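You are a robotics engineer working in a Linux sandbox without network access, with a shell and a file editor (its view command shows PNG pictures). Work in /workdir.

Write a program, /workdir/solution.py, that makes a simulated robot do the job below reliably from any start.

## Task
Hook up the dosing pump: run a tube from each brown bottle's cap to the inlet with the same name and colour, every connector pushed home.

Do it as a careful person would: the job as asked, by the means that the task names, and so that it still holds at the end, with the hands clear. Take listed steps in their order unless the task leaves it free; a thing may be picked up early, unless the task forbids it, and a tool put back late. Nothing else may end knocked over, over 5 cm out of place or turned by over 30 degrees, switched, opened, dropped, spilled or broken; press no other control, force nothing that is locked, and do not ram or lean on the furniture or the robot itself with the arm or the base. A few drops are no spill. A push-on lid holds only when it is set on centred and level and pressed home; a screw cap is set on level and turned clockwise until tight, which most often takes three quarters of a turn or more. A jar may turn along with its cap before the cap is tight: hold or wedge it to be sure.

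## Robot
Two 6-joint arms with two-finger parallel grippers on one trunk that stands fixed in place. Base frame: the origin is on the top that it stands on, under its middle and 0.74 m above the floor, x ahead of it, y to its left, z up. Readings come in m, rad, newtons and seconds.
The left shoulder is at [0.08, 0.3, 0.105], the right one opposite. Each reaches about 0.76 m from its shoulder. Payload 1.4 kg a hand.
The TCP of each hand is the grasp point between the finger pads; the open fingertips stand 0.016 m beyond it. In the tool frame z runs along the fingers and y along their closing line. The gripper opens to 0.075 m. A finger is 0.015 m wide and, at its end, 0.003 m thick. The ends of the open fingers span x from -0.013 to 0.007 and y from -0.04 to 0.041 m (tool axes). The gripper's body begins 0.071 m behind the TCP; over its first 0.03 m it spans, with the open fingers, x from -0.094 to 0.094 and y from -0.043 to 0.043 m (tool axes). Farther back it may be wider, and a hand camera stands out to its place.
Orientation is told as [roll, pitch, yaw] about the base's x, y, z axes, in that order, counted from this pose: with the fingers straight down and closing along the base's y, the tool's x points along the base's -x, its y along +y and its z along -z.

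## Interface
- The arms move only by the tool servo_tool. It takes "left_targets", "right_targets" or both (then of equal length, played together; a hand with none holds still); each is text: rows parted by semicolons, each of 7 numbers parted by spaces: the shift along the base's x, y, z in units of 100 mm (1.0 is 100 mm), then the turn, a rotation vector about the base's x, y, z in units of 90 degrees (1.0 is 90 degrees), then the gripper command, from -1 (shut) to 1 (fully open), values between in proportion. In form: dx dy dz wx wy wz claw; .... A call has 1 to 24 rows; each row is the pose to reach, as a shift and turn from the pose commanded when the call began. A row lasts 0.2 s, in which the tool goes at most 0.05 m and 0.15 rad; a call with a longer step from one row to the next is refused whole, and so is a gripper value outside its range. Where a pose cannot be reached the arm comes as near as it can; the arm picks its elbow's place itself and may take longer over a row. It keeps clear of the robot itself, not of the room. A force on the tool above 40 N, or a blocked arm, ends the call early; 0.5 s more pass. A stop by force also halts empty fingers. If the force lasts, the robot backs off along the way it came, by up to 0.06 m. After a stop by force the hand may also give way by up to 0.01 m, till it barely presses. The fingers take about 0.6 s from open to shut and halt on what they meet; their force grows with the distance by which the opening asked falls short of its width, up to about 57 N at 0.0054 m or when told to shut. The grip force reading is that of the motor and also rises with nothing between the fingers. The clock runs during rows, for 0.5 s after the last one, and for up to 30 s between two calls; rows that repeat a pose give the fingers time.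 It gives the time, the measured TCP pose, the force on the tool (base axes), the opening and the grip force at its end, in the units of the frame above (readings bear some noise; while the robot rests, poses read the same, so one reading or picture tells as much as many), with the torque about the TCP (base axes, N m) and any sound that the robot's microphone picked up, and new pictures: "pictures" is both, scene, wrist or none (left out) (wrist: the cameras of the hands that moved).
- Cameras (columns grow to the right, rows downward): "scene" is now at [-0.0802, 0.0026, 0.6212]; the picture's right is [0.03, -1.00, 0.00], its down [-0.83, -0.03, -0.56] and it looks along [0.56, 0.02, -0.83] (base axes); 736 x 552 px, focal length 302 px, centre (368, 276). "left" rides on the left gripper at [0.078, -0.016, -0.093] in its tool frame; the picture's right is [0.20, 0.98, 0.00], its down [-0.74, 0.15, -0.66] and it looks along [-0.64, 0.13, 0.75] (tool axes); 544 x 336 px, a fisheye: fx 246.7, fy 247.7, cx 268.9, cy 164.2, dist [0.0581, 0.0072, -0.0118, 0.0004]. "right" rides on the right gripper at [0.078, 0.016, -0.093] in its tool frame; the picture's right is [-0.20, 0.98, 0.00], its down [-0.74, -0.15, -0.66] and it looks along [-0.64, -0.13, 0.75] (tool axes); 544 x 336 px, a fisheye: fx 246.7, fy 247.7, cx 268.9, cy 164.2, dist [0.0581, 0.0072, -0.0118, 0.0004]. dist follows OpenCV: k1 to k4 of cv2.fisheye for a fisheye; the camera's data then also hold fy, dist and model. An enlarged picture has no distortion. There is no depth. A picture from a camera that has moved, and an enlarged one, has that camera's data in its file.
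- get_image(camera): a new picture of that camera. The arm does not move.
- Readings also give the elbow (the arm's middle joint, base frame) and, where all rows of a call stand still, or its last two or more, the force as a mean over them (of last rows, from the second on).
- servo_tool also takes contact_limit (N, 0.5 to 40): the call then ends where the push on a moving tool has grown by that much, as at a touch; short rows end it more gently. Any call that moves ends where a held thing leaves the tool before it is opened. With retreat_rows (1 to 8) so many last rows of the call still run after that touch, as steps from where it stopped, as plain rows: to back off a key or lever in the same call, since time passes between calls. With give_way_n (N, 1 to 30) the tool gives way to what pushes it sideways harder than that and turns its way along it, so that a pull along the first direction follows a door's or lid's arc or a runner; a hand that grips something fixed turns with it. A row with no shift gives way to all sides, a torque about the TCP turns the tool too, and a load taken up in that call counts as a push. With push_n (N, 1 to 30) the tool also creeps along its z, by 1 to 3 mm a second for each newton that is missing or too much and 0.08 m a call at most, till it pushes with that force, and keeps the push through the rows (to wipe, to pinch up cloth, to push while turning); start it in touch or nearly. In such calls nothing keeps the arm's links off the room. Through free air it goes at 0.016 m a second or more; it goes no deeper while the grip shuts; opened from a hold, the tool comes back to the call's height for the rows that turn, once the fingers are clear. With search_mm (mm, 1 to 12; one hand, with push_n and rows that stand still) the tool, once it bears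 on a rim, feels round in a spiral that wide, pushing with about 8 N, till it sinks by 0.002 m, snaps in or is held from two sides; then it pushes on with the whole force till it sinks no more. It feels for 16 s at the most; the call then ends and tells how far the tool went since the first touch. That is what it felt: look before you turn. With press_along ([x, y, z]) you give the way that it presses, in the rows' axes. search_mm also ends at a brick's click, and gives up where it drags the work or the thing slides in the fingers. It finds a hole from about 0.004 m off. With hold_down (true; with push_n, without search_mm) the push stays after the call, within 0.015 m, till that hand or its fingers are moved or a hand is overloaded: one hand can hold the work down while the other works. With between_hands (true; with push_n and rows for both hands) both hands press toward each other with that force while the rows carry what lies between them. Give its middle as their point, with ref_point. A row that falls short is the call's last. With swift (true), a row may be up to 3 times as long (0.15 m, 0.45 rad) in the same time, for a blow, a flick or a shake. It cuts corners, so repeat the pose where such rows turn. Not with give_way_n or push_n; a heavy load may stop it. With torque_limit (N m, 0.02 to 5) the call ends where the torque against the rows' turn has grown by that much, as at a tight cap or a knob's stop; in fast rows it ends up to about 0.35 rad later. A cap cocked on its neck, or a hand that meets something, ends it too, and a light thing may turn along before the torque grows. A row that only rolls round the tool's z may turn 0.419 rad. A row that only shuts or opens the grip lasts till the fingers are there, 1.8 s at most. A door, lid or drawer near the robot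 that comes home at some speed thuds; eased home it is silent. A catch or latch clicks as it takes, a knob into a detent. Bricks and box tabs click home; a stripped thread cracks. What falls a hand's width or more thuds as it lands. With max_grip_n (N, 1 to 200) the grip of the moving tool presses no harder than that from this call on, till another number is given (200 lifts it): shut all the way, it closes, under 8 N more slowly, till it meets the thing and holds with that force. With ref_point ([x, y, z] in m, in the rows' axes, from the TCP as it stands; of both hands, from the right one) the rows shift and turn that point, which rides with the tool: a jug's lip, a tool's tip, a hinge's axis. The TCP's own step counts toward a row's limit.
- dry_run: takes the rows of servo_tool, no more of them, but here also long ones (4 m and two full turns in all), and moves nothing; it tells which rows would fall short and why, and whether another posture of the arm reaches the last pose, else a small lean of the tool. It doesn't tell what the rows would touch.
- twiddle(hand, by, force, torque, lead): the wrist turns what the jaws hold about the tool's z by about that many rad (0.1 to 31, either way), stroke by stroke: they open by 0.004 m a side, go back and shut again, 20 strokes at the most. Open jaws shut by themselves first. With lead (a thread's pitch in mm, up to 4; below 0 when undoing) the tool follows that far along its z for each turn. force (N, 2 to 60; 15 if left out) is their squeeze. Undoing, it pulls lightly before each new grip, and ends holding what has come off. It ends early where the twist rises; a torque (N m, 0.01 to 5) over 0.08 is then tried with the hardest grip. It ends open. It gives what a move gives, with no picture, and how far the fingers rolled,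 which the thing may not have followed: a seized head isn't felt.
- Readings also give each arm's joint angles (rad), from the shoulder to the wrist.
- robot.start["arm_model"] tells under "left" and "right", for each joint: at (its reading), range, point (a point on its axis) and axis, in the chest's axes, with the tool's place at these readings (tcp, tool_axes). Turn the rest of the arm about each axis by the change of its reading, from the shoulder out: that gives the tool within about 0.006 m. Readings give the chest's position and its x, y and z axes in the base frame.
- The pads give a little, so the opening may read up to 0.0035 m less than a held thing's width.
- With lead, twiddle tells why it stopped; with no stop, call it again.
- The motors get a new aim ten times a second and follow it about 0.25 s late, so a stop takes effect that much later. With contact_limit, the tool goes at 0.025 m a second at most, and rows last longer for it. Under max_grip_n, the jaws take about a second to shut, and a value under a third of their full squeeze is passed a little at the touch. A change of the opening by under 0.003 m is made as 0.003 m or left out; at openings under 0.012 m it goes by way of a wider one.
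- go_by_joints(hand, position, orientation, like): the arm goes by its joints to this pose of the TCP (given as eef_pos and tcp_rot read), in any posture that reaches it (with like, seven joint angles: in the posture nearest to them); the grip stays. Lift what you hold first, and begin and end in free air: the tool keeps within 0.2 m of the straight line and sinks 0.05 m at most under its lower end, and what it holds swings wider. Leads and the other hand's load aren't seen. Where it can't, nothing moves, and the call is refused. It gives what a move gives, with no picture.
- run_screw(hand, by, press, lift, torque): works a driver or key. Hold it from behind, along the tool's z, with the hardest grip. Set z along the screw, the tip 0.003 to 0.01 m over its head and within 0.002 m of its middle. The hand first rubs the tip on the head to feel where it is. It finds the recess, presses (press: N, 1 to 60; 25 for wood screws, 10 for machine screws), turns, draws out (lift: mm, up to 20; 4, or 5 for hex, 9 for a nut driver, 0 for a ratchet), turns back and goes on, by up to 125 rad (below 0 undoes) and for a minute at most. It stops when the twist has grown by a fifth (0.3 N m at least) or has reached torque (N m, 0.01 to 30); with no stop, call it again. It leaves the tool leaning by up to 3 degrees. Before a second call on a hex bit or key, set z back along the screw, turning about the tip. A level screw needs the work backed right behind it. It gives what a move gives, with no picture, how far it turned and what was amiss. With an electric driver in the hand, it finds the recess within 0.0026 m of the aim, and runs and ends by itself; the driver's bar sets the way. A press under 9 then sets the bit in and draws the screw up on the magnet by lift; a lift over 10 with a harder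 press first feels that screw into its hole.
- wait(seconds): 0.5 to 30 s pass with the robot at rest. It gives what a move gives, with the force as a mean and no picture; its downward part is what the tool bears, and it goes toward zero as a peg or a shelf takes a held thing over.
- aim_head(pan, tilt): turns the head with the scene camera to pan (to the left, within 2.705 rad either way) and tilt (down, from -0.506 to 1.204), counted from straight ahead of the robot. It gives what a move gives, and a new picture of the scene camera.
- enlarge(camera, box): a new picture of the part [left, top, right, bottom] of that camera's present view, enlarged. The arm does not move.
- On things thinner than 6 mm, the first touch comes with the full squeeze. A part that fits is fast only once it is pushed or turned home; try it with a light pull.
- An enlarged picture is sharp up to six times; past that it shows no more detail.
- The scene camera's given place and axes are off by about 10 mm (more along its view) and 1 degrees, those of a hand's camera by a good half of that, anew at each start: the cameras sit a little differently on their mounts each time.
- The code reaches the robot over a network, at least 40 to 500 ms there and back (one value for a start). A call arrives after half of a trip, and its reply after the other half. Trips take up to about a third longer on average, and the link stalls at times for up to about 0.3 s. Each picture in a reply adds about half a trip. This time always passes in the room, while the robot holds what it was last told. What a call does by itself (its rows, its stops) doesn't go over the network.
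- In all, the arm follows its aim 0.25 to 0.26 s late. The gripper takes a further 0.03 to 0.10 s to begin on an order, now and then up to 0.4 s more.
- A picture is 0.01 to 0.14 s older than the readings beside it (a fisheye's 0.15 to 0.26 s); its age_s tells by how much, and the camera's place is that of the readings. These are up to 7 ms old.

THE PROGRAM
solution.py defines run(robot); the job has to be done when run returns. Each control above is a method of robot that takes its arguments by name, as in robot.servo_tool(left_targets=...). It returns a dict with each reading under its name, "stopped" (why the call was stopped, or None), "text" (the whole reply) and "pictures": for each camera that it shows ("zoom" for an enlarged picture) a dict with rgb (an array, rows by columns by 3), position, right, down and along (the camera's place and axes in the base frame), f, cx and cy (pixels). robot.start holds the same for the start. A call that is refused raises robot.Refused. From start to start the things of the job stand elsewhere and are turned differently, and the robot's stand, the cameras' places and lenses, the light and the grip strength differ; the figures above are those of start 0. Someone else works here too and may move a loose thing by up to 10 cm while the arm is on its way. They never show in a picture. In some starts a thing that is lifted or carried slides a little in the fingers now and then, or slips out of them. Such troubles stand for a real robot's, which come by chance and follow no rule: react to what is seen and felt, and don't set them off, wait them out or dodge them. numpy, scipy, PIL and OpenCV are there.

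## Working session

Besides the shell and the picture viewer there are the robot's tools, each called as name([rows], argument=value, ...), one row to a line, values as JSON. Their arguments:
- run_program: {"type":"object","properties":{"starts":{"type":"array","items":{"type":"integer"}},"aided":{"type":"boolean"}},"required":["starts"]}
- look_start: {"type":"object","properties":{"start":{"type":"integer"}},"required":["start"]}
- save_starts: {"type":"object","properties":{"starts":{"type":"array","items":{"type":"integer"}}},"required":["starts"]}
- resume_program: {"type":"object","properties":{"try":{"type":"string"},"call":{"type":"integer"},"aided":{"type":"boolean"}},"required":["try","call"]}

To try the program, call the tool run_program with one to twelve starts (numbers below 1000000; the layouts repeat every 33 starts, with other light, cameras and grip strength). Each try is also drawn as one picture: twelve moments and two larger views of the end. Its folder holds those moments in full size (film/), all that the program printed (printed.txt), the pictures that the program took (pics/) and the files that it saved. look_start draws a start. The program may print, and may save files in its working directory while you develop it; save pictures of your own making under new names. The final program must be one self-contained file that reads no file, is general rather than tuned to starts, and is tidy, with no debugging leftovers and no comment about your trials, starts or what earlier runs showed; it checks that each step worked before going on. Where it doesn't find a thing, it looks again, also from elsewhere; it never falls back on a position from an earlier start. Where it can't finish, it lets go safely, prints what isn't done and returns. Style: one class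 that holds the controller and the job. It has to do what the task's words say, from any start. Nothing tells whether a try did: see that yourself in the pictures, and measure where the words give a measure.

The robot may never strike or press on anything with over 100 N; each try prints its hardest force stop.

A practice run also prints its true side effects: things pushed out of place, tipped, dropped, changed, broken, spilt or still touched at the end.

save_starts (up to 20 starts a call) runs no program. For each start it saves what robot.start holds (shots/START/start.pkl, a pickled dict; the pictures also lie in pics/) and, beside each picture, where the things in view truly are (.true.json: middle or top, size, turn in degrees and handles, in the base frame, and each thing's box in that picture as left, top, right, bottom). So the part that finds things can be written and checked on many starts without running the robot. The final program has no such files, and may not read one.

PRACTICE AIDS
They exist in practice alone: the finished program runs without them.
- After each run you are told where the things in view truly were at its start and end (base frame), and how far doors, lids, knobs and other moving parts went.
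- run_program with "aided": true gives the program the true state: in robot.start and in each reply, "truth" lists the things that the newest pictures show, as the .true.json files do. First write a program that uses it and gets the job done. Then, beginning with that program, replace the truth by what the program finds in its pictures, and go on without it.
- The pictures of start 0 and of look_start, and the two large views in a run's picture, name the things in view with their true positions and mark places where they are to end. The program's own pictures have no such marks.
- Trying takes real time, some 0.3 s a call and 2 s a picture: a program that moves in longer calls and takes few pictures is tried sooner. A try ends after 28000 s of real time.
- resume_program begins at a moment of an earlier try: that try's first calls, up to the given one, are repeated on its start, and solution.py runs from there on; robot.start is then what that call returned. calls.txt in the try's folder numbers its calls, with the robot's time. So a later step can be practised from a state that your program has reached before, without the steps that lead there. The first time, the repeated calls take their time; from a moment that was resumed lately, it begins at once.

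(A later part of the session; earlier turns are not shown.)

run_program(starts=[33,34,35,36,37,38,39,40,41,43,51,52], aided=true)

```text
start 33: the program ran to its end; ended at 1122 s after 821 calls; force stops 0; side effects: none; picture: runs/058_start33/film.png
truly, at the start (base frame, m): feed tube middle [0.398, 0.099, 0.003]; tube connector middle [0.41, -0.148, 0.006], turned 3.0 degrees; tube connector middle [0.387, 0.345, 0.006], turned -177.0 degrees; feed tube middle [0.255, -0.028, 0.004]; tube connector middle [0.269, -0.275, 0.006], turned 2.0 degrees; tube connector middle [0.227, 0.217, 0.006], turned -170.0 degrees; feed tube middle [0.317, 0.08, 0.003]; tube connector middle [0.321, -0.167, 0.006], turned 1.0 degrees; tube connector middle [0.312, 0.327, 0.006], turned -179.0 degrees; feed tube middle [0.251, 0.049, 0.003]; tube connector middle [0.232, -0.197, 0.006], turned -5.0 degrees; tube connector middle [0.271, 0.295, 0.006], turned 176.0 degrees; catch bottle middle [0.3, -0.383, 0.046], turned 90.0 degrees; catch bottle middle [0.3, -0.467, 0.046], turned 90.0 degrees; marine feed bottle middle [0.175, 0.295, 0.055], turned 90.0 degrees; black divider middle [0.395, 0.525, 0.03], turned 90.0 degrees
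truly, at the end (base frame, m): feed tube middle [0.25, 0.22, 0.181]; tube connector middle [0.177, 0.124, 0.087], turned -60.0 degrees; tube connector middle [0.175, 0.296, 0.113], turned -68.0 degrees; feed tube middle [0.257, -0.043, 0.153]; tube connector middle [0.175, -0.114, 0.113], turned -59.0 degrees; tube connector middle [0.177, -0.026, 0.086], turned -58.0 degrees; feed tube middle [0.241, -0.065, 0.175]; tube connector middle [0.176, -0.195, 0.113], turned -69.0 degrees; tube connector middle [0.177, 0.074, 0.086], turned -39.0 degrees; feed tube middle [0.251, 0.107, 0.173]; tube connector middle [0.178, 0.024, 0.086], turned -79.0 degrees; tube connector middle [0.175, 0.215, 0.113], turned -78.0 degrees; scent card middle [0.275, 0.525, 0.033], turned 90.0 degrees; yellow divider middle [0.305, 0.525, 0.03], turned 90.0 degrees; yellow divider middle [0.335, 0.525, 0.03], turned 90.0 degrees; black divider middle [0.365, 0.525, 0.03], turned 90.0 degrees
all tubes are hooked up

start 34: the program ran to its end; ended at 110 s after 68 calls; force stops 0; side effects: none; picture: runs/058_start34/film.png
truly, at the start (base frame, m): feed tube middle [0.395, 0.08, 0.003]; tube connector middle [0.391, -0.167, 0.006], turned -1.0 degrees; tube connector middle [0.401, 0.327, 0.006], turned 179.0 degrees; feed tube middle [0.34, 0.017, 0.004]; tube connector middle [0.344, -0.229, 0.006], turned -1.0 degrees; tube connector middle [0.305, 0.26, 0.006], turned -165.0 degrees; feed tube middle [0.337, 0.082, 0.003]; tube connector middle [0.305, -0.163, 0.006], turned -7.0 degrees; tube connector middle [0.373, 0.325, 0.006], turned 169.0 degrees; feed tube middle [0.272, -0.016, 0.003]; tube connector middle [0.293, -0.262, 0.006], turned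 5.0 degrees; tube connector middle [0.25, 0.23, 0.006], turned -175.0 degrees; catch bottle middle [0.3, -0.383, 0.046], turned 90.0 degrees; catch bottle middle [0.3, -0.467, 0.046], turned 90.0 degrees; marine feed bottle middle [0.175, 0.295, 0.055], turned 90.0 degrees; violet feed bottle middle [0.175, 0.215, 0.055], turned 90.0 degrees
truly, at the end (base frame, m): feed tube middle [0.395, 0.08, 0.003]; tube connector middle [0.391, -0.167, 0.006], turned -1.0 degrees; tube connector middle [0.401, 0.327, 0.006], turned 179.0 degrees; feed tube middle [0.34, 0.017, 0.004]; tube connector middle [0.344, -0.229, 0.006], turned -1.0 degrees; tube connector middle [0.305, 0.26, 0.006], turned -165.0 degrees; feed tube middle [0.337, 0.082, 0.003]; tube connector middle [0.305, -0.163, 0.006], turned -7.0 degrees; tube connector middle [0.373, 0.325, 0.006], turned 169.0 degrees; feed tube middle [0.272, -0.016, 0.003]; tube connector middle [0.293, -0.262, 0.006], turned 5.0 degrees; tube connector middle [0.25, 0.23, 0.006], turned -175.0 degrees; scent card middle [0.275, 0.525, 0.033], turned 90.0 degrees; yellow divider middle [0.305, 0.525, 0.03], turned 90.0 degrees; yellow divider middle [0.335, 0.525, 0.03], turned 90.0 degrees; black divider middle [0.365, 0.525, 0.03], turned 90.0 degrees
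giving up: the right hand does not feel the bench's edge
not done: 4 of the four tubes are not hooked up

start 35: the program ran to its end; ended at 1237 s after 820 calls; force stops 0; side effects: none; picture: runs/058_start35/film.png
truly, at the start (base frame, m): feed tube middle [0.362, -0.036, 0.003]; tube connector middle [0.355, -0.283, 0.006], turned -2.0 degrees; tube connector middle [0.37, 0.211, 0.006], turned 178.0 degrees; feed tube middle [0.339, 0.018, 0.003]; tube connector middle [0.339, -0.229, 0.006], turned 0.0 degrees; tube connector middle [0.34, 0.266, 0.006], turned 179.0 degrees; feed tube middle [0.278, -0.022, 0.004]; tube connector middle [0.26, -0.268, 0.006], turned -7.0 degrees; tube connector middle [0.306, 0.223, 0.006], turned 169.0 degrees; feed tube middle [0.299, 0.087, 0.003]; tube connector middle [0.338, 0.33, 0.006], turned 175.0 degrees; catch bottle middle [0.3, -0.383, 0.046], turned 90.0 degrees; catch bottle middle [0.3, -0.467, 0.046], turned 90.0 degrees; marine feed bottle middle [0.175, 0.295, 0.055], turned 90.0 degrees; black divider middle [0.395, 0.525, 0.03], turned 90.0 degrees; violet feed bottle middle [0.175, 0.215, 0.055], turned 90.0 degrees
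truly, at the end (base frame, m): feed tube middle [0.265, 0.238, 0.142]; tube connector middle [0.187, 0.128, 0.086], turned -61.0 degrees; tube connector middle [0.176, 0.295, 0.113], turned -26.0 degrees; feed tube middle [0.228, -0.076, 0.185]; tube connector middle [0.175, -0.195, 0.113], turned -71.0 degrees; tube connector middle [0.182, 0.078, 0.086], turned -71.0 degrees; feed tube middle [0.259, 0.11, 0.133]; tube connector middle [0.177, 0.028, 0.086], turned -80.0 degrees; tube connector middle [0.176, 0.214, 0.113], turned -80.0 degrees; feed tube middle [0.26, -0.084, 0.147]; tube connector middle [0.175, -0.115, 0.113], turned -71.0 degrees; tube connector middle [0.172, -0.021, 0.086], turned -58.0 degrees; scent card middle [0.275, 0.525, 0.033], turned 90.0 degrees; yellow divider middle [0.305, 0.525, 0.03], turned 90.0 degrees; yellow divider middle [0.335, 0.525, 0.03], turned 90.0 degrees; black divider middle [0.365, 0.525, 0.03], turned 90.0 degrees
the right hand has lost its connector
all tubes are hooked up

start 36: the program ran to its end; ended at 1757 s after 1150 calls; force stops 1, the hardest at 40 N; side effects: none; picture: runs/058_start36/film.png
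truly, at the start (base frame, m): feed tube middle [0.397, -0.013, 0.003]; tube connector middle [0.377, -0.26, 0.006], turned -5.0 degrees; tube connector middle [0.418, 0.233, 0.006], turned 175.0 degrees; feed tube middle [0.311, -0.062, 0.003]; tube connector middle [0.286, -0.306, 0.006], turned -3.0 degrees; tube connector middle [0.346, 0.181, 0.006], turned 178.0 degrees; feed tube middle [0.329, 0.083, 0.004]; tube connector middle [0.326, -0.164, 0.006], turned -3.0 degrees; tube connector middle [0.33, 0.329, 0.006], turned 177.0 degrees; feed tube middle [0.256, 0.092, 0.003]; tube connector middle [0.26, -0.155, 0.006], turned 1.0 degrees; tube connector middle [0.25, 0.339, 0.006], turned -179.0 degrees; catch bottle middle [0.3, -0.383, 0.046], turned 90.0 degrees; catch bottle middle [0.3, -0.467, 0.046], turned 90.0 degrees; marine feed bottle middle [0.175, 0.295, 0.055], turned 90.0 degrees; violet feed bottle middle [0.175, 0.215, 0.055], turned 90.0 degrees
truly, at the end (base frame, m): feed tube middle [0.246, -0.05, 0.105]; tube connector middle [0.175, -0.195, 0.113], turned -70.0 degrees; tube connector middle [0.175, 0.076, 0.086], turned -42.0 degrees; feed tube middle [0.251, -0.053, 0.094]; tube connector middle [0.176, -0.115, 0.113], turned -80.0 degrees; tube connector middle [0.183, -0.023, 0.086], turned -61.0 degrees; feed tube middle [0.253, 0.108, 0.106]; tube connector middle [0.179, 0.026, 0.086], turned -44.0 degrees; tube connector middle [0.175, 0.215, 0.113], turned -145.0 degrees; feed tube middle [0.259, 0.211, 0.13]; tube connector middle [0.171, 0.126, 0.086], turned -70.0 degrees; tube connector middle [0.176, 0.295, 0.113], turned -71.0 degrees; scent card middle [0.275, 0.525, 0.033], turned 90.0 degrees; yellow divider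 middle [0.305, 0.525, 0.03], turned 90.0 degrees; catch bottle middle [0.3, -0.467, 0.046], turned 90.0 degrees; yellow divider middle [0.335, 0.525, 0.03], turned 90.0 degrees
the left hand does not feel the bench's edge
the left hand does not feel the bench's edge
all tubes are hooked up

start 37: the program ran to its end; ended at 1144 s after 759 calls; force stops 0; side effects: none; picture: runs/058_start37/film.png
truly, at the start (base frame, m): feed tube middle [0.398, 0.08, 0.003]; tube connector middle [0.378, -0.166, 0.006], turned -5.0 degrees; tube connector middle [0.417, 0.326, 0.006], turned 176.0 degrees; feed tube middle [0.293, -0.065, 0.005]; tube connector middle [0.223, -0.297, 0.006], turned -11.0 degrees; tube connector middle [0.436, 0.126, 0.006], turned 123.0 degrees; feed tube middle [0.325, 0.087, 0.003]; tube connector middle [0.313, -0.16, 0.006], turned -3.0 degrees; tube connector middle [0.336, 0.334, 0.006], turned 177.0 degrees; feed tube middle [0.265, -0.014, 0.003]; tube connector middle [0.291, -0.256, 0.006], turned -4.0 degrees; tube connector middle [0.243, 0.229, 0.006], turned 177.0 degrees; catch bottle middle [0.3, -0.383, 0.046], turned 90.0 degrees; catch bottle middle [0.3, -0.467, 0.046], turned 90.0 degrees; marine feed bottle middle [0.175, 0.295, 0.055], turned 90.0 degrees; black divider middle [0.395, 0.525, 0.03], turned 90.0 degrees
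truly, at the end (base frame, m): feed tube middle [0.234, 0.222, 0.175]; tube connector middle [0.141, 0.121, 0.086], turned -57.0 degrees; tube connector middle [0.176, 0.296, 0.113], turned -49.0 degrees; feed tube middle [0.232, 0.129, 0.161]; tube connector middle [0.135, 0.021, 0.086], turned -122.0 degrees; tube connector middle [0.176, 0.215, 0.113], turned -24.0 degrees; feed tube middle [0.226, -0.066, 0.168]; tube connector middle [0.176, -0.194, 0.113], turned -57.0 degrees; tube connector middle [0.138, 0.071, 0.086], turned -70.0 degrees; feed tube middle [0.242, -0.063, 0.144]; tube connector middle [0.175, -0.115, 0.113], turned -77.0 degrees; tube connector middle [0.132, -0.028, 0.086], turned -67.0 degrees; scent card middle [0.275, 0.525, 0.033], turned 90.0 degrees; yellow divider middle [0.305, 0.525, 0.03], turned 90.0 degrees; yellow divider middle [0.335, 0.525, 0.03], turned 90.0 degrees; black divider middle [0.365, 0.525, 0.03], turned 90.0 degrees
all tubes are hooked up

start 38: the program ran to its end; ended at 1329 s after 707 calls; force stops 0; side effects: none; picture: runs/058_start38/film.png
truly, at the start (base frame, m): feed tube middle [0.448, 0.019, 0.003]; tube connector middle [0.436, -0.228, 0.006], turned -3.0 degrees; tube connector middle [0.46, 0.266, 0.006], turned 177.0 degrees; feed tube middle [0.392, 0.038, 0.003]; tube connector middle [0.393, -0.209, 0.006], turned 0.0 degrees; tube connector middle [0.393, 0.285, 0.006], turned -180.0 degrees; feed tube middle [0.372, 0.09, 0.003]; tube connector middle [0.353, -0.156, 0.006], turned -4.0 degrees; tube connector middle [0.389, 0.337, 0.006], turned 174.0 degrees; feed tube middle [0.317, 0.097, 0.003]; tube connector middle [0.31, -0.15, 0.006], turned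 -2.0 degrees; tube connector middle [0.324, 0.344, 0.006], turned 178.0 degrees; catch bottle middle [0.35, -0.383, 0.046], turned 90.0 degrees; marine feed bottle middle [0.225, 0.295, 0.055], turned 90.0 degrees; catch bottle middle [0.35, -0.467, 0.046], turned 90.0 degrees; violet feed bottle middle [0.225, 0.215, 0.055], turned 90.0 degrees
truly, at the end (base frame, m): feed tube middle [0.312, 0.223, 0.153]; tube connector middle [0.231, 0.123, 0.086], turned -13.0 degrees; tube connector middle [0.226, 0.295, 0.113], turned -116.0 degrees; feed tube middle [0.287, -0.062, 0.175]; tube connector middle [0.225, -0.195, 0.113], turned -98.0 degrees; tube connector middle [0.229, 0.073, 0.086], turned -32.0 degrees; feed tube middle [0.311, 0.12, 0.146]; tube connector middle [0.228, 0.023, 0.086], turned -69.0 degrees; tube connector middle [0.225, 0.215, 0.113], turned -71.0 degrees; feed tube middle [0.302, -0.08, 0.093]; tube connector middle [0.225, -0.115, 0.113], turned -68.0 degrees; tube connector middle [0.226, -0.027, 0.086], turned -51.0 degrees; scent card middle [0.325, 0.525, 0.033], turned 90.0 degrees; square post middle [0.188, -0.445, 0.091], turned 90.0 degrees; yellow divider middle [0.355, 0.525, 0.03], turned 90.0 degrees; grooved liner middle [0.21, 0.525, 0.02], turned 90.0 degrees
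all tubes are hooked up

start 39: the program ran to its end; ended at 1182 s after 808 calls; force stops 0; side effects: none; picture: runs/058_start39/film.png
truly, at the start (base frame, m): feed tube middle [0.402, 0.052, 0.003]; tube connector middle [0.4, -0.195, 0.006], turned -1.0 degrees; tube connector middle [0.405, 0.299, 0.006], turned 179.0 degrees; feed tube middle [0.267, -0.023, 0.003]; tube connector middle [0.289, -0.269, 0.006], turned 5.0 degrees; tube connector middle [0.245, 0.223, 0.006], turned -175.0 degrees; feed tube middle [0.332, -0.026, 0.004]; tube connector middle [0.365, -0.271, 0.006], turned 7.0 degrees; tube connector middle [0.291, 0.218, 0.01], turned -169.0 degrees; feed tube middle [0.311, 0.04, 0.003]; tube connector middle [0.3, -0.206, 0.006], turned -3.0 degrees; tube connector middle [0.326, 0.287, 0.006], turned 177.0 degrees; catch bottle middle [0.3, -0.383, 0.046], turned 90.0 degrees; catch bottle middle [0.3, -0.467, 0.046], turned 90.0 degrees; marine feed bottle middle [0.175, 0.295, 0.055], turned 90.0 degrees; thumb nut middle [0.185, -0.385, 0.033], turned 90.0 degrees
truly, at the end (base frame, m): feed tube middle [0.249, 0.225, 0.152]; tube connector middle [0.152, 0.127, 0.086], turned -62.0 degrees; tube connector middle [0.176, 0.296, 0.113], turned -71.0 degrees; feed tube middle [0.244, -0.054, 0.109]; tube connector middle [0.175, -0.115, 0.113], turned -73.0 degrees; tube connector middle [0.158, -0.022, 0.086], turned -61.0 degrees; feed tube middle [0.234, -0.056, 0.163]; tube connector middle [0.175, -0.196, 0.113], turned -32.0 degrees; tube connector middle [0.154, 0.077, 0.086], turned -40.0 degrees; feed tube middle [0.25, 0.107, 0.128]; tube connector middle [0.156, 0.028, 0.086], turned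 -83.0 degrees; tube connector middle [0.175, 0.215, 0.113], turned -90.0 degrees; scent card middle [0.275, 0.525, 0.033], turned 90.0 degrees; yellow divider middle [0.305, 0.525, 0.03], turned 90.0 degrees; yellow divider middle [0.335, 0.525, 0.03], turned 90.0 degrees; black divider middle [0.365, 0.525, 0.03], turned 90.0 degrees
all tubes are hooked up

start 40: the program ran to its end; ended at 917 s after 641 calls; force stops 1, the hardest at 40 N; side effects: feed tube a on the floor; feed tube b on the floor; picture: runs/058_start40/film.png
truly, at the start (base frame, m): feed tube middle [0.396, 0.099, 0.003]; tube connector middle [0.376, -0.147, 0.006], turned -5.0 degrees; tube connector middle [0.417, 0.345, 0.006], turned 175.0 degrees; feed tube middle [0.278, -0.046, 0.004]; tube connector middle [0.234, -0.287, 0.006], turned -2.0 degrees; tube connector middle [0.334, 0.193, 0.006], turned 168.0 degrees; feed tube middle [0.348, -0.001, 0.003]; tube connector middle [0.33, -0.248, 0.006], turned -4.0 degrees; tube connector middle [0.365, 0.245, 0.006], turned 176.0 degrees; feed tube middle [0.299, 0.078, 0.003]; tube connector middle [0.286, -0.168, 0.006], turned -4.0 degrees; tube connector middle [0.322, 0.322, 0.006], turned 169.0 degrees; catch bottle middle [0.3, -0.383, 0.046], turned 90.0 degrees; catch bottle middle [0.3, -0.467, 0.046], turned 90.0 degrees; marine feed bottle middle [0.175, 0.295, 0.055], turned 90.0 degrees; black divider middle [0.395, 0.525, 0.03], turned 90.0 degrees
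truly, at the end (base frame, m): feed tube middle [0.405, 0.393, -0.734]; tube connector middle [0.398, 0.52, -0.733], turned -168.0 degrees; feed tube middle [0.27, -0.061, 0.156]; tube connector middle [0.175, -0.115, 0.113], turned -80.0 degrees; tube connector middle [0.194, -0.026, 0.086], turned -46.0 degrees; feed tube middle [0.25, -0.062, 0.175]; tube connector middle [0.176, -0.195, 0.113], turned -69.0 degrees; tube connector middle [0.195, 0.074, 0.086], turned -37.0 degrees; feed tube middle [0.259, 0.106, 0.171]; tube connector middle [0.194, 0.024, 0.086], turned -89.0 degrees; tube connector middle [0.175, 0.215, 0.114], turned -76.0 degrees; scent card middle [0.275, 0.525, 0.033], turned 90.0 degrees; yellow divider middle [0.305, 0.525, 0.03], turned 90.0 degrees; yellow divider middle [0.335, 0.525, 0.03], turned 90.0 degrees; black divider middle [0.365, 0.525, 0.03], turned 90.0 degrees; catch bottle middle [0.3, -0.467, 0.046], turned 90.0 degrees
giving up: no end of the tube is within reach
not done: 1 of the four tubes are not hooked up

start 41: the program ran to its end; ended at 1738 s after 978 calls; force stops 0; side effects: none; picture: runs/058_start41/film.png
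truly, at the start (base frame, m): feed tube middle [0.394, 0.094, 0.003]; tube connector middle [0.422, -0.151, 0.006], turned 6.0 degrees; tube connector middle [0.367, 0.34, 0.006], turned -174.0 degrees; feed tube middle [0.34, -0.07, 0.003]; tube connector middle [0.326, -0.316, 0.006], turned -4.0 degrees; tube connector middle [0.356, 0.177, 0.006], turned 177.0 degrees; feed tube middle [0.296, -0.018, 0.003]; tube connector middle [0.282, -0.265, 0.006], turned -1.0 degrees; tube connector middle [0.312, 0.229, 0.006], turned 178.0 degrees; feed tube middle [0.292, -0.029, 0.004]; tube connector middle [0.316, -0.271, 0.006], turned -3.0 degrees; tube connector middle [0.264, 0.214, 0.006], turned 178.0 degrees; catch bottle middle [0.3, -0.383, 0.046], turned 90.0 degrees; catch bottle middle [0.3, -0.467, 0.046], turned 90.0 degrees; marine feed bottle middle [0.175, 0.295, 0.055], turned 90.0 degrees; violet feed bottle middle [0.175, 0.215, 0.055], turned 90.0 degrees
truly, at the end (base frame, m): feed tube middle [0.255, 0.237, 0.14]; tube connector middle [0.168, 0.125, 0.086], turned -37.0 degrees; tube connector middle [0.176, 0.295, 0.113], turned -20.0 degrees; feed tube middle [0.232, -0.066, 0.182]; tube connector middle [0.175, -0.195, 0.113], turned -46.0 degrees; tube connector middle [0.172, 0.076, 0.087], turned -46.0 degrees; feed tube middle [0.26, -0.064, 0.112]; tube connector middle [0.176, -0.115, 0.113], turned -67.0 degrees; tube connector middle [0.18, -0.024, 0.086], turned -44.0 degrees; feed tube middle [0.254, 0.109, 0.126]; tube connector middle [0.176, 0.026, 0.086], turned -75.0 degrees; tube connector middle [0.175, 0.215, 0.114], turned -83.0 degrees; scent card middle [0.275, 0.525, 0.033], turned 90.0 degrees; yellow divider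 middle [0.305, 0.525, 0.03], turned 90.0 degrees; catch bottle middle [0.3, -0.467, 0.046], turned 90.0 degrees; yellow divider middle [0.335, 0.525, 0.03], turned 90.0 degrees
the left hand does not feel the bench's edge
all tubes are hooked up

start 43: the program ran to its end; ended at 1660 s after 907 calls; force stops 1, the hardest at 40 N; side effects: none; picture: runs/058_start43/film.png
truly, at the start (base frame, m): feed tube middle [0.411, -0.065, 0.003]; tube connector middle [0.409, -0.312, 0.006], turned -1.0 degrees; tube connector middle [0.415, 0.182, 0.006], turned 179.0 degrees; feed tube middle [0.367, 0.001, 0.003]; tube connector middle [0.359, -0.246, 0.006], turned -2.0 degrees; tube connector middle [0.376, 0.248, 0.006], turned 178.0 degrees; feed tube middle [0.384, 0.086, 0.003]; tube connector middle [0.379, -0.161, 0.006], turned -1.0 degrees; tube connector middle [0.387, 0.333, 0.006], turned 179.0 degrees; feed tube middle [0.314, -0.027, 0.003]; tube connector middle [0.29, -0.273, 0.006], turned -5.0 degrees; tube connector middle [0.337, 0.219, 0.006], turned 175.0 degrees; catch bottle middle [0.35, -0.383, 0.046], turned 90.0 degrees; marine feed bottle middle [0.225, 0.295, 0.055], turned 90.0 degrees; catch bottle middle [0.35, -0.467, 0.046], turned 90.0 degrees; violet feed bottle middle [0.225, 0.215, 0.055], turned 90.0 degrees
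truly, at the end (base frame, m): feed tube middle [0.281, -0.053, 0.161]; tube connector middle [0.225, -0.196, 0.113], turned -97.0 degrees; tube connector middle [0.209, 0.074, 0.086], turned -30.0 degrees; feed tube middle [0.298, 0.132, 0.143]; tube connector middle [0.204, 0.024, 0.086], turned -77.0 degrees; tube connector middle [0.226, 0.215, 0.113], turned -24.0 degrees; feed tube middle [0.298, 0.204, 0.169]; tube connector middle [0.226, 0.296, 0.113], turned 21.0 degrees; tube connector middle [0.215, 0.124, 0.086], turned -127.0 degrees; feed tube middle [0.297, -0.07, 0.148]; tube connector middle [0.225, -0.115, 0.113], turned -87.0 degrees; tube connector middle [0.198, -0.025, 0.086], turned -48.0 degrees; scent card middle [0.325, 0.525, 0.033], turned 90.0 degrees; square post middle [0.188, -0.445, 0.091], turned 90.0 degrees; yellow divider middle [0.355, 0.525, 0.03], turned 90.0 degrees; grooved liner middle [0.21, 0.525, 0.02], turned 90.0 degrees
the left hand does not feel the bench's edge
all tubes are hooked up

start 51: the program ran to its end; ended at 1311 s after 856 calls; force stops 0; side effects: none; picture: runs/058_start51/film.png
truly, at the start (base frame, m): feed tube middle [0.404, 0.072, 0.003]; tube connector middle [0.418, -0.175, 0.006], turned 3.0 degrees; tube connector middle [0.391, 0.319, 0.006], turned -178.0 degrees; feed tube middle [0.377, -0.021, 0.003]; tube connector middle [0.334, -0.263, 0.006], turned -8.0 degrees; tube connector middle [0.466, 0.206, -0.004], turned 151.0 degrees; feed tube middle [0.28, 0.095, 0.003]; tube connector middle [0.273, -0.151, 0.006], turned -5.0 degrees; tube connector middle [0.279, 0.342, 0.006], turned 177.0 degrees; feed tube middle [0.261, -0.039, 0.003]; tube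 connector middle [0.251, -0.282, 0.006], turned -14.0 degrees; tube connector middle [0.26, 0.205, 0.006], turned 173.0 degrees; catch bottle middle [0.3, -0.383, 0.046], turned 90.0 degrees; catch bottle middle [0.3, -0.467, 0.046], turned 90.0 degrees; marine feed bottle middle [0.175, 0.295, 0.055], turned 90.0 degrees; violet feed bottle middle [0.175, 0.215, 0.055], turned 90.0 degrees
truly, at the end (base frame, m): feed tube middle [0.25, 0.217, 0.176]; tube connector middle [0.168, 0.126, 0.086], turned -60.0 degrees; tube connector middle [0.175, 0.295, 0.113], turned -56.0 degrees; feed tube middle [0.243, -0.048, 0.165]; tube connector middle [0.176, -0.195, 0.114], turned -61.0 degrees; tube connector middle [0.172, 0.076, 0.086], turned -65.0 degrees; feed tube middle [0.25, 0.106, 0.169]; tube connector middle [0.175, 0.026, 0.087], turned -79.0 degrees; tube connector middle [0.175, 0.215, 0.113], turned -86.0 degrees; feed tube middle [0.262, -0.069, 0.152]; tube connector middle [0.176, -0.115, 0.113], turned -70.0 degrees; tube connector middle [0.178, -0.024, 0.086], turned -55.0 degrees; scent card middle [0.275, 0.525, 0.033], turned 90.0 degrees; catch bottle middle [0.3, -0.467, 0.046], turned 90.0 degrees; yellow divider middle [0.305, 0.525, 0.03], turned 90.0 degrees; yellow divider middle [0.335, 0.525, 0.03], turned 90.0 degrees
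all tubes are hooked up

start 52: the program ran to its end; ended at 1160 s after 778 calls; force stops 0; side effects: none; picture: runs/058_start52/film.png
truly, at the start (base frame, m): feed tube middle [0.441, -0.03, 0.003]; tube connector middle [0.463, -0.276, 0.006], turned 5.0 degrees; tube connector middle [0.42, 0.216, 0.006], turned -175.0 degrees; feed tube middle [0.352, -0.061, 0.003]; tube connector middle [0.326, -0.307, 0.006], turned -6.0 degrees; tube connector middle [0.379, 0.184, 0.006], turned 174.0 degrees; feed tube middle [0.392, 0.097, 0.003]; tube connector middle [0.362, -0.148, 0.006], turned -7.0 degrees; tube connector middle [0.421, 0.343, 0.006], turned 173.0 degrees; feed tube middle [0.297, 0.007, 0.003]; tube connector middle [0.287, -0.24, 0.006], turned -2.0 degrees; tube connector middle [0.305, 0.254, 0.006], turned 178.0 degrees; catch bottle middle [0.35, -0.383, 0.046], turned 90.0 degrees; marine feed bottle middle [0.225, 0.295, 0.055], turned 90.0 degrees; catch bottle middle [0.35, -0.467, 0.046], turned 90.0 degrees; violet feed bottle middle [0.225, 0.215, 0.055], turned 90.0 degrees
truly, at the end (base frame, m): feed tube middle [0.278, -0.064, 0.172]; tube connector middle [0.225, -0.195, 0.113], turned -97.0 degrees; tube connector middle [0.215, 0.076, 0.086], turned -39.0 degrees; feed tube middle [0.306, -0.055, 0.121]; tube connector middle [0.225, -0.115, 0.113], turned -87.0 degrees; tube connector middle [0.223, -0.024, 0.086], turned -49.0 degrees; feed tube middle [0.3, 0.12, 0.116]; tube connector middle [0.219, 0.026, 0.086], turned -87.0 degrees; tube connector middle [0.225, 0.215, 0.113], turned -39.0 degrees; feed tube middle [0.287, 0.233, 0.184]; tube connector middle [0.21, 0.126, 0.088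], turned -57.0 degrees; tube connector middle [0.225, 0.295, 0.114], turned -69.0 degrees; square post middle [0.188, -0.445, 0.091], turned 90.0 degrees; scent card middle [0.325, 0.525, 0.033], turned 90.0 degrees; yellow divider middle [0.355, 0.525, 0.03], turned 90.0 degrees; catch bottle middle [0.35, -0.467, 0.046], turned 90.0 degrees
all tubes are hooked up
```

```bash
cd /workdir; cp -r src src_058; python3 sm.py 058 1300 | sed -e 's/ inlet/ i/g; s/ cap/ c/g; s/left/L/g; s/right/R/g; s/ push OK//g'
```

```text
058_start33 t=1121 Pr lay Pl 56° Sl 20° 59° Sr 18° [l i az190 21°]185 [r c az170 27° push F@234x2 push FAIL]@260 [r c az190 18°]292 Pl lay Pr 57° Sr 22° 62° Sl 12° [r i az170 23°]424 [l c az170 12°]460 Pl lay Pr 57° Sl 21° 58° Sr 13° [l i az210 21°]591 [r c az180 13°]625 Pl lay Pr 57° Sr 25° 57° Sl 6° [r i az190 25°]776 [l c az180 9°]814 "all tubes are hooked up"@821

058_start34 t=110 "giving up: the R hand does not feel the bench's edge"@66 "not done: 4 of the four tubes are not hooked up"@68

058_start35 t=1236 Pr STOP(the held thing lef)@79 "the R hand has lost its connector"@80 Pl lay Pr 59° Sl 26° 59° Sr 13° [l i az190 26°]200 [r c az180 14°]233 Pl lay Pr 59° Sr 24° 57° Sl 6° [r i az170 24°]368 [l c az170 6°]399 Pl lay Pr 63° Sl 10° 58° Sr 13° [l i az180 10°]533 [r c az180 13°]583 Pr lay Pl 58° Sr 22° 62° Sl INSPECT?@677 INSPECT?@679 PUTl@679 lay Pl 64° Sl -0° [r i az190 23°]774 [l c az180 0°]813 "all tubes are hooked up"@820

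058_start36 t=1756 Pr lay Pl 59° Sl 22° 57° Sr 23° Sr 18° [l i az190 22°]199 [r c az170 19°]234 Pl lay Pr 57° Sr 20° 59° Sl "the L hand does not feel the bench's edge"@330 PUTl@330 lay Pl 60° Sl 10° [r i az160 20°]414 [l c az150 10°]451 Pr lay Pl 59° Sl 59° Sl 19° 57° Sr 15° [l i az210 19°]594 [r c az180 16°]633 Pr~ PUTr@655 Pr lay Pl 58° Sr 27° 60° Sl 60° Sl INSPECT?@766 INSPECT?@768 PUTl@768 lay Pl 58° Sl INSPECT?@823 INSPECT?@825 PUTl@825 lay Pl 62° Sl INSPECT?@884 INSPECT?@886 PUTl@886 lay lay Pl 54° Sl INSPECT?@952 INSPECT?@954 PUTl@954 lay Pl 54° Sl "the L hand does not feel the bench's edge"@1014 PUTl@1014 lay Pl 52° Sl 2° [r i az180 29° push STOP(the force on the t)@1107 OK]1107 [l c az180 3°]1143 "all tubes are hooked up"@1150

058_start37 t=1143 Pr lay Pl 57° Sl 22° 59° Sr 22° [l i az180 23°]177 [r c az170 22°]211 Pr lay Pl 58° Sr 20° 60° Sl 0° [r i az170 20°]355 [l c az180 1°]407 Pl lay Pr 61° Sl 16° 59° Sr 12° [l i az180 16°]535 [r c az190 12°]580 Pl lay Pr 59° Sr 23° 59° Sl -0° [r i az190 24°]713 [l c az200 -0°]752 "all tubes are hooked up"@759

058_start38 t=1326 Pl lay Pr 57° Sl 23° 58° Sr 17° [l i az200 23°]188 [r c az180 17°]225 Pr lay Pl 63° Sr 14° 57° Sl 13° [r i az180 14°]357 [l c az180 14°]390 Pl lay Pr 57° Sl 17° 57° Sr 20° [l i az220 INSPECT?@489]511 [r c az150 20°]542 Pr lay Pl 58° Sr 27° 58° Sl 16° [r i az190 28°]668 [l c az180 16°]700 "all tubes are hooked up"@707

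058_start39 t=1181 Pr lay Pl 56° Sl 22° 62° Sr 13° [l i az190 23°]185 [r c az180 14°]232 Pr lay Pl 61° Sr 20° 56° Sl 7° [r i az170 20°]360 [l c az160 7°]401 Pl lay Pr 57° Sl 16° 54° Sr 6° [l i az210 16°]551 [r c az220 6° push]615 Pr lay Pl 62° Sr 20° 56° Sl 4° [r i az190 20°]751 [l c az180 6° F@788]801 "all tubes are hooked up"@808

058_start40 t=917 Pr lay Pl 58° Sl heard:thud,@111 24° 58° Sr 31° Sr 21° [l i az200 24° push STOP(the force on the t)@199 OK]199 [r c az170 21°]228 Pl lay Pr 58° Sr 18° 59° Sl 17° Sl 6° [r i az160 19°]375 [l c az170 6°]413 Pr lay Pl 59° Sl 19° INSPECT?@499 58° Sr 14° [l i az210 INSPECT?@527 push]582 [r c az180 15°]615 "search []"@641 "giving up: no end of the tube is within reach"@641 "not done: 1 of the four tubes are not hooked up"@641

058_start41 t=1736 Pr lay Pl 58° Sl "the L hand does not feel the bench's edge"@131 PUTl@131 lay Pl 59° Sl 21° 62° Sr 11° [l i az200 21°]272 [r c az180 12°]305 Pl lay lay Pr 57° Sr 19° 58° Sl 71° Sl 6° [r i az170 19°]458 [l c az160 INSPECT?@467]496 Pr lay Pl 58° Sl 23° 61° Sr 5° [l i az200 24°]618 [r c az200 5°]658 Pl lay Pr 58° Sr 23° 59° Sl INSPECT?@753 INSPECT?@755 PUTl@755 lay Pl 52° Sl 5° [r i az190 23° push push FAIL]@885 [r i az210 26°]923 [l c az180 5° F@958]971 "all tubes are hooked up"@978

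058_start43 t=1658 Pr lay Pl 60° Sl 22° 58° Sr 16° [l i az200 23° push STOP(the force on the t)@180 OK]180 [r c az160 16°]218 Pr lay Pl 57° Sr 27° 59° Sl "the L hand does not feel the bench's edge"@316 PUTl@316 lay Pl 59° Sl 22° Sl 14° [r i az170 27°]428 [l c az180 15°]465 Pr lay Pl 60° Sl 16° 56° Sr 20° [l i az220 15°]596 [r c az150 20°]639 Pl lay Pr 57° Sr 34° Sr 21° 56° Sl 10° [r i az190 INSPECT?@759 push push FAIL]@827 [r i az210 22°]865 [l c az180 10°]900 "all tubes are hooked up"@907

058_start51 t=1310 Pr lay Pl 57° Sl 20° 65° Sr 9° [l i az190 20°]185 [r c az180 10°]223 Pl lay Pr 57° Sr 21° 58° Sl 58° Sl 16° Sl 8° [r i az170 22°]407 [l c az160 9°]448 Pr lay Pl 57° Sl 57° Sl 28° Sl 12° 59° Sr 11° [l i az180 13°]614 [r c az190 11°]652 Pl lay Pr 64° Sr 21° 57° Sl 13° [r i az190 INSPECT?@750 push]814 [l c az190 14°]849 "all tubes are hooked up"@856

058_start52 t=1158 Pr lay Pl 58° Sl 22° 57° Sr 16° [l i az200 23°]181 [r c az160 16°]227 Pr lay Pl 58° Sr 18° 58° Sl 21° [r i az160 19°]357 [l c az210 21°]403 Pl lay Pr 58° Sl 20° 58° Sr 17° [l i az210 20°]551 [r c az150 17°]581 "search ['(307.0 254.9)', '(299.9 -244.2)']"@607 Pl lay Pr 58° Sr 21° 60° Sl 14° [r i az190 22°]734 [l c az180 14°]771 "all tubes are hooked up"@778
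```

```bash
cd /workdir; cut -c1-150 runs/058_start34/log.txt | tail -9; grep -h "edge \|felt.*level -[78]" runs/058_start*/log.txt | grep -v "SAY" | awk '$1<70' | cut -c1-125 | head -50
```

```text
  13    20   sight left cap guess (161.9 207.8 104.0) ('(14.7 7.1 0.2)', [2.9, -0.2])
  22    38     bear_down False from (-0.8 -2.1 53.4) to (6.7 0.4 6.7) F [-0.6 -0.1  0. ]
  32    50     felt 10 from (496.2 309.8 2.7) to (455.0 310.1 1.8) level -8.4 F [ 4.  -0.5 -0.4]
  33    51 edge left 0.2727 bias (15.7 7.0 -0.4) lens (3.6 -4.2 -1.0)
  40    67   sight right cap guess (165.8 -122.3 104.0) ('(2.8 3.3 8.6)', [7.0, -3.9])
  41    67   sight right cap guess (166.4 -202.7 104.0) ('(4.8 5.2 3.7)', [6.4, 2.2])
  50    86     bear_down False from (-2.8 0.8 53.3) to (7.6 0.6 7.4) F [0.  0.4 0.5]
  66   105 SAY giving up: the right hand does not feel the bench's edge
  68   110 SAY not done: 4 of the four tubes are not hooked up
  30    41     felt 8 from (489.1 304.0 1.7) to (457.9 303.8 2.4) level -7.7 F [ 3.   0.  -0.9]
  31    42 edge left 0.28 bias (-3.8 3.0 0.3) lens (-3.8 -7.0 6.6)
  60    85     felt 10 from (497.8 -216.5 9.9) to (454.1 -218.1 1.6) level -7.8 F [ 1.9  0.3 -1.2]
  61    86 edge right 0.2719 bias (0.2 0.8 0.2) lens (-8.3 -0.9 16.8)
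  32    50     felt 10 from (496.2 309.8 2.7) to (455.0 310.1 1.8) level -8.4 F [ 4.  -0.5 -0.4]
  33    51 edge left 0.2727 bias (15.7 7.0 -0.4) lens (3.6 -4.2 -1.0)
  31    46     felt 9 from (493.9 307.2 2.7) to (457.8 306.6 1.6) level -8.1 F [ 2.4 -0.2 -0.6]
  32    47 edge left 0.2776 bias (16.3 -2.1 -0.1) lens (-1.0 -3.9 2.1)
  58    90     felt 9 from (492.4 -216.3 6.9) to (452.2 -221.4 1.8) level -8.2 F [ 2.2 -0.1 -0.2]
  59    91 edge right 0.2706 bias (17.8 -6.3 -0.2) lens (-3.1 1.2 8.0)
  30    42     felt 8 from (485.3 310.2 3.5) to (449.9 310.0 1.8) level -7.8 F [ 2.6 -0.3 -0.5]
  31    42 edge left 0.2785 bias (1.6 -1.8 0.2) lens (-1.0 3.8 0.4)
  58    83     felt 10 from (495.3 -212.3 13.4) to (454.6 -217.3 2.6) level -8.2 F [ 2.5 -0.3 -1. ]
  59    84 edge right 0.2729 bias (12.3 -6.7 -0.2) lens (5.5 1.8 -1.1)
  31    46     felt 9 from (495.1 304.3 12.3) to (456.6 304.6 2.1) level -8.0 F [ 3.  -1.6  0.4]
  32    47 edge left 0.2769 bias (4.2 -22.6 0.0) lens (7.0 -6.7 -8.9)
  58    90     felt 9 from (491.6 -201.8 3.4) to (454.5 -208.3 2.0) level -7.9 F [ 2.8 -0.9 -0.7]
  59    92 edge right 0.2762 bias (2.8 -10.6 0.1) lens (-5.1 0.2 8.5)
  31    57     felt 9 from (543.3 296.3 2.8) to (506.6 296.8 2.0) level -8.0 F [ 3.3  0.2 -2.4]
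  32    59 edge left 0.2772 bias (0.6 -0.4 0.0) lens (-3.4 -0.3 2.5)
  59   114 edge right 0.2759 bias (-1.0 23.2 1.5) lens (-6.5 -4.7 3.8)
  31    46     felt 9 from (494.4 310.5 3.6) to (456.7 310.7 2.5) level -8.4 F [ 2.8 -1.   0.9]
  32    47 edge left 0.2778 bias (14.7 -3.0 -0.4) lens (-1.8 -1.7 3.1)
  59    91 edge right 0.2819 bias (7.1 -4.3 1.7) lens (2.4 -7.9 1.1)
  31    44     felt 9 from (495.4 314.5 0.3) to (456.2 314.2 1.9) level -8.4 F [ 3.3 -0.2  0.1]
  32    45 edge left 0.2756 bias (5.0 -5.6 -0.4) lens (3.9 -7.1 -2.5)
  59    88     felt 10 from (494.6 -218.3 1.6) to (452.4 -224.4 2.0) level -7.9 F [ 1.4  0.2 -0.7]
  60    90 edge right 0.2709 bias (5.8 -20.1 0.1) lens (-2.1 1.7 8.9)
  32    55     felt 10 from (492.6 309.3 2.4) to (450.1 309.0 1.8) level -7.8 F [ 2.4 -0.5 -0.2]
  33    56 edge left 0.2713 bias (-16.6 1.8 0.2) lens (-3.9 2.4 12.5)
  57   102     felt 7 from (481.5 -197.3 8.8) to (453.1 -202.5 2.4) level -7.1 F [ 3.7 -0.4 -1. ]
  58   104 edge right 0.2807 bias (-22.8 13.5 0.9) lens (3.4 1.2 -3.8)
  31    57     felt 9 from (543.9 306.2 3.2) to (503.2 304.3 1.7) level -8.1 F [2.2 0.3 0.3]
  32    58 edge left 0.273 bias (-15.5 -5.3 -0.1) lens (-2.4 -2.8 -0.2)
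  57   108     felt 8 from (542.0 -199.3 0.9) to (506.1 -203.6 0.9) level -8.1 F [ 2.8 -0.8  0. ]
  58   109 edge right 0.2755 bias (-15.4 8.1 -0.1) lens (-0.5 -10.3 7.9)
  32    49     felt 10 from (492.3 317.1 3.6) to (451.2 316.9 2.0) level -7.8 F [ 3.6 -0.8  0.1]
  33    50 edge left 0.2719 bias (5.9 -0.4 0.2) lens (4.1 -2.5 -3.5)
  59    94     felt 9 from (491.3 -204.3 5.5) to (455.2 -208.4 1.8) level -7.6 F [ 2.5 -0.3 -0.6]
  60    96 edge right 0.2789 bias (2.9 -3.9 0.4) lens (-8.7 -5.2 2.5)
  31    46     felt 9 from (544.8 314.0 1.9) to (504.5 313.1 1.8) level -8.0 F [ 3.5  0.3 -0.3]
  32    47 edge left 0.2736 bias (-1.3 2.4 -0.0) lens (5.9 2.5 -8.2)
  57    89     felt 8 from (537.5 -207.7 2.1) to (505.4 -211.1 1.3) level -7.7 F [ 2.3 -0.2 -0.7]
  58    90 edge right 0.2793 bias (-6.3 3.7 0.3) lens (1.5 -0.1 1.9)
```

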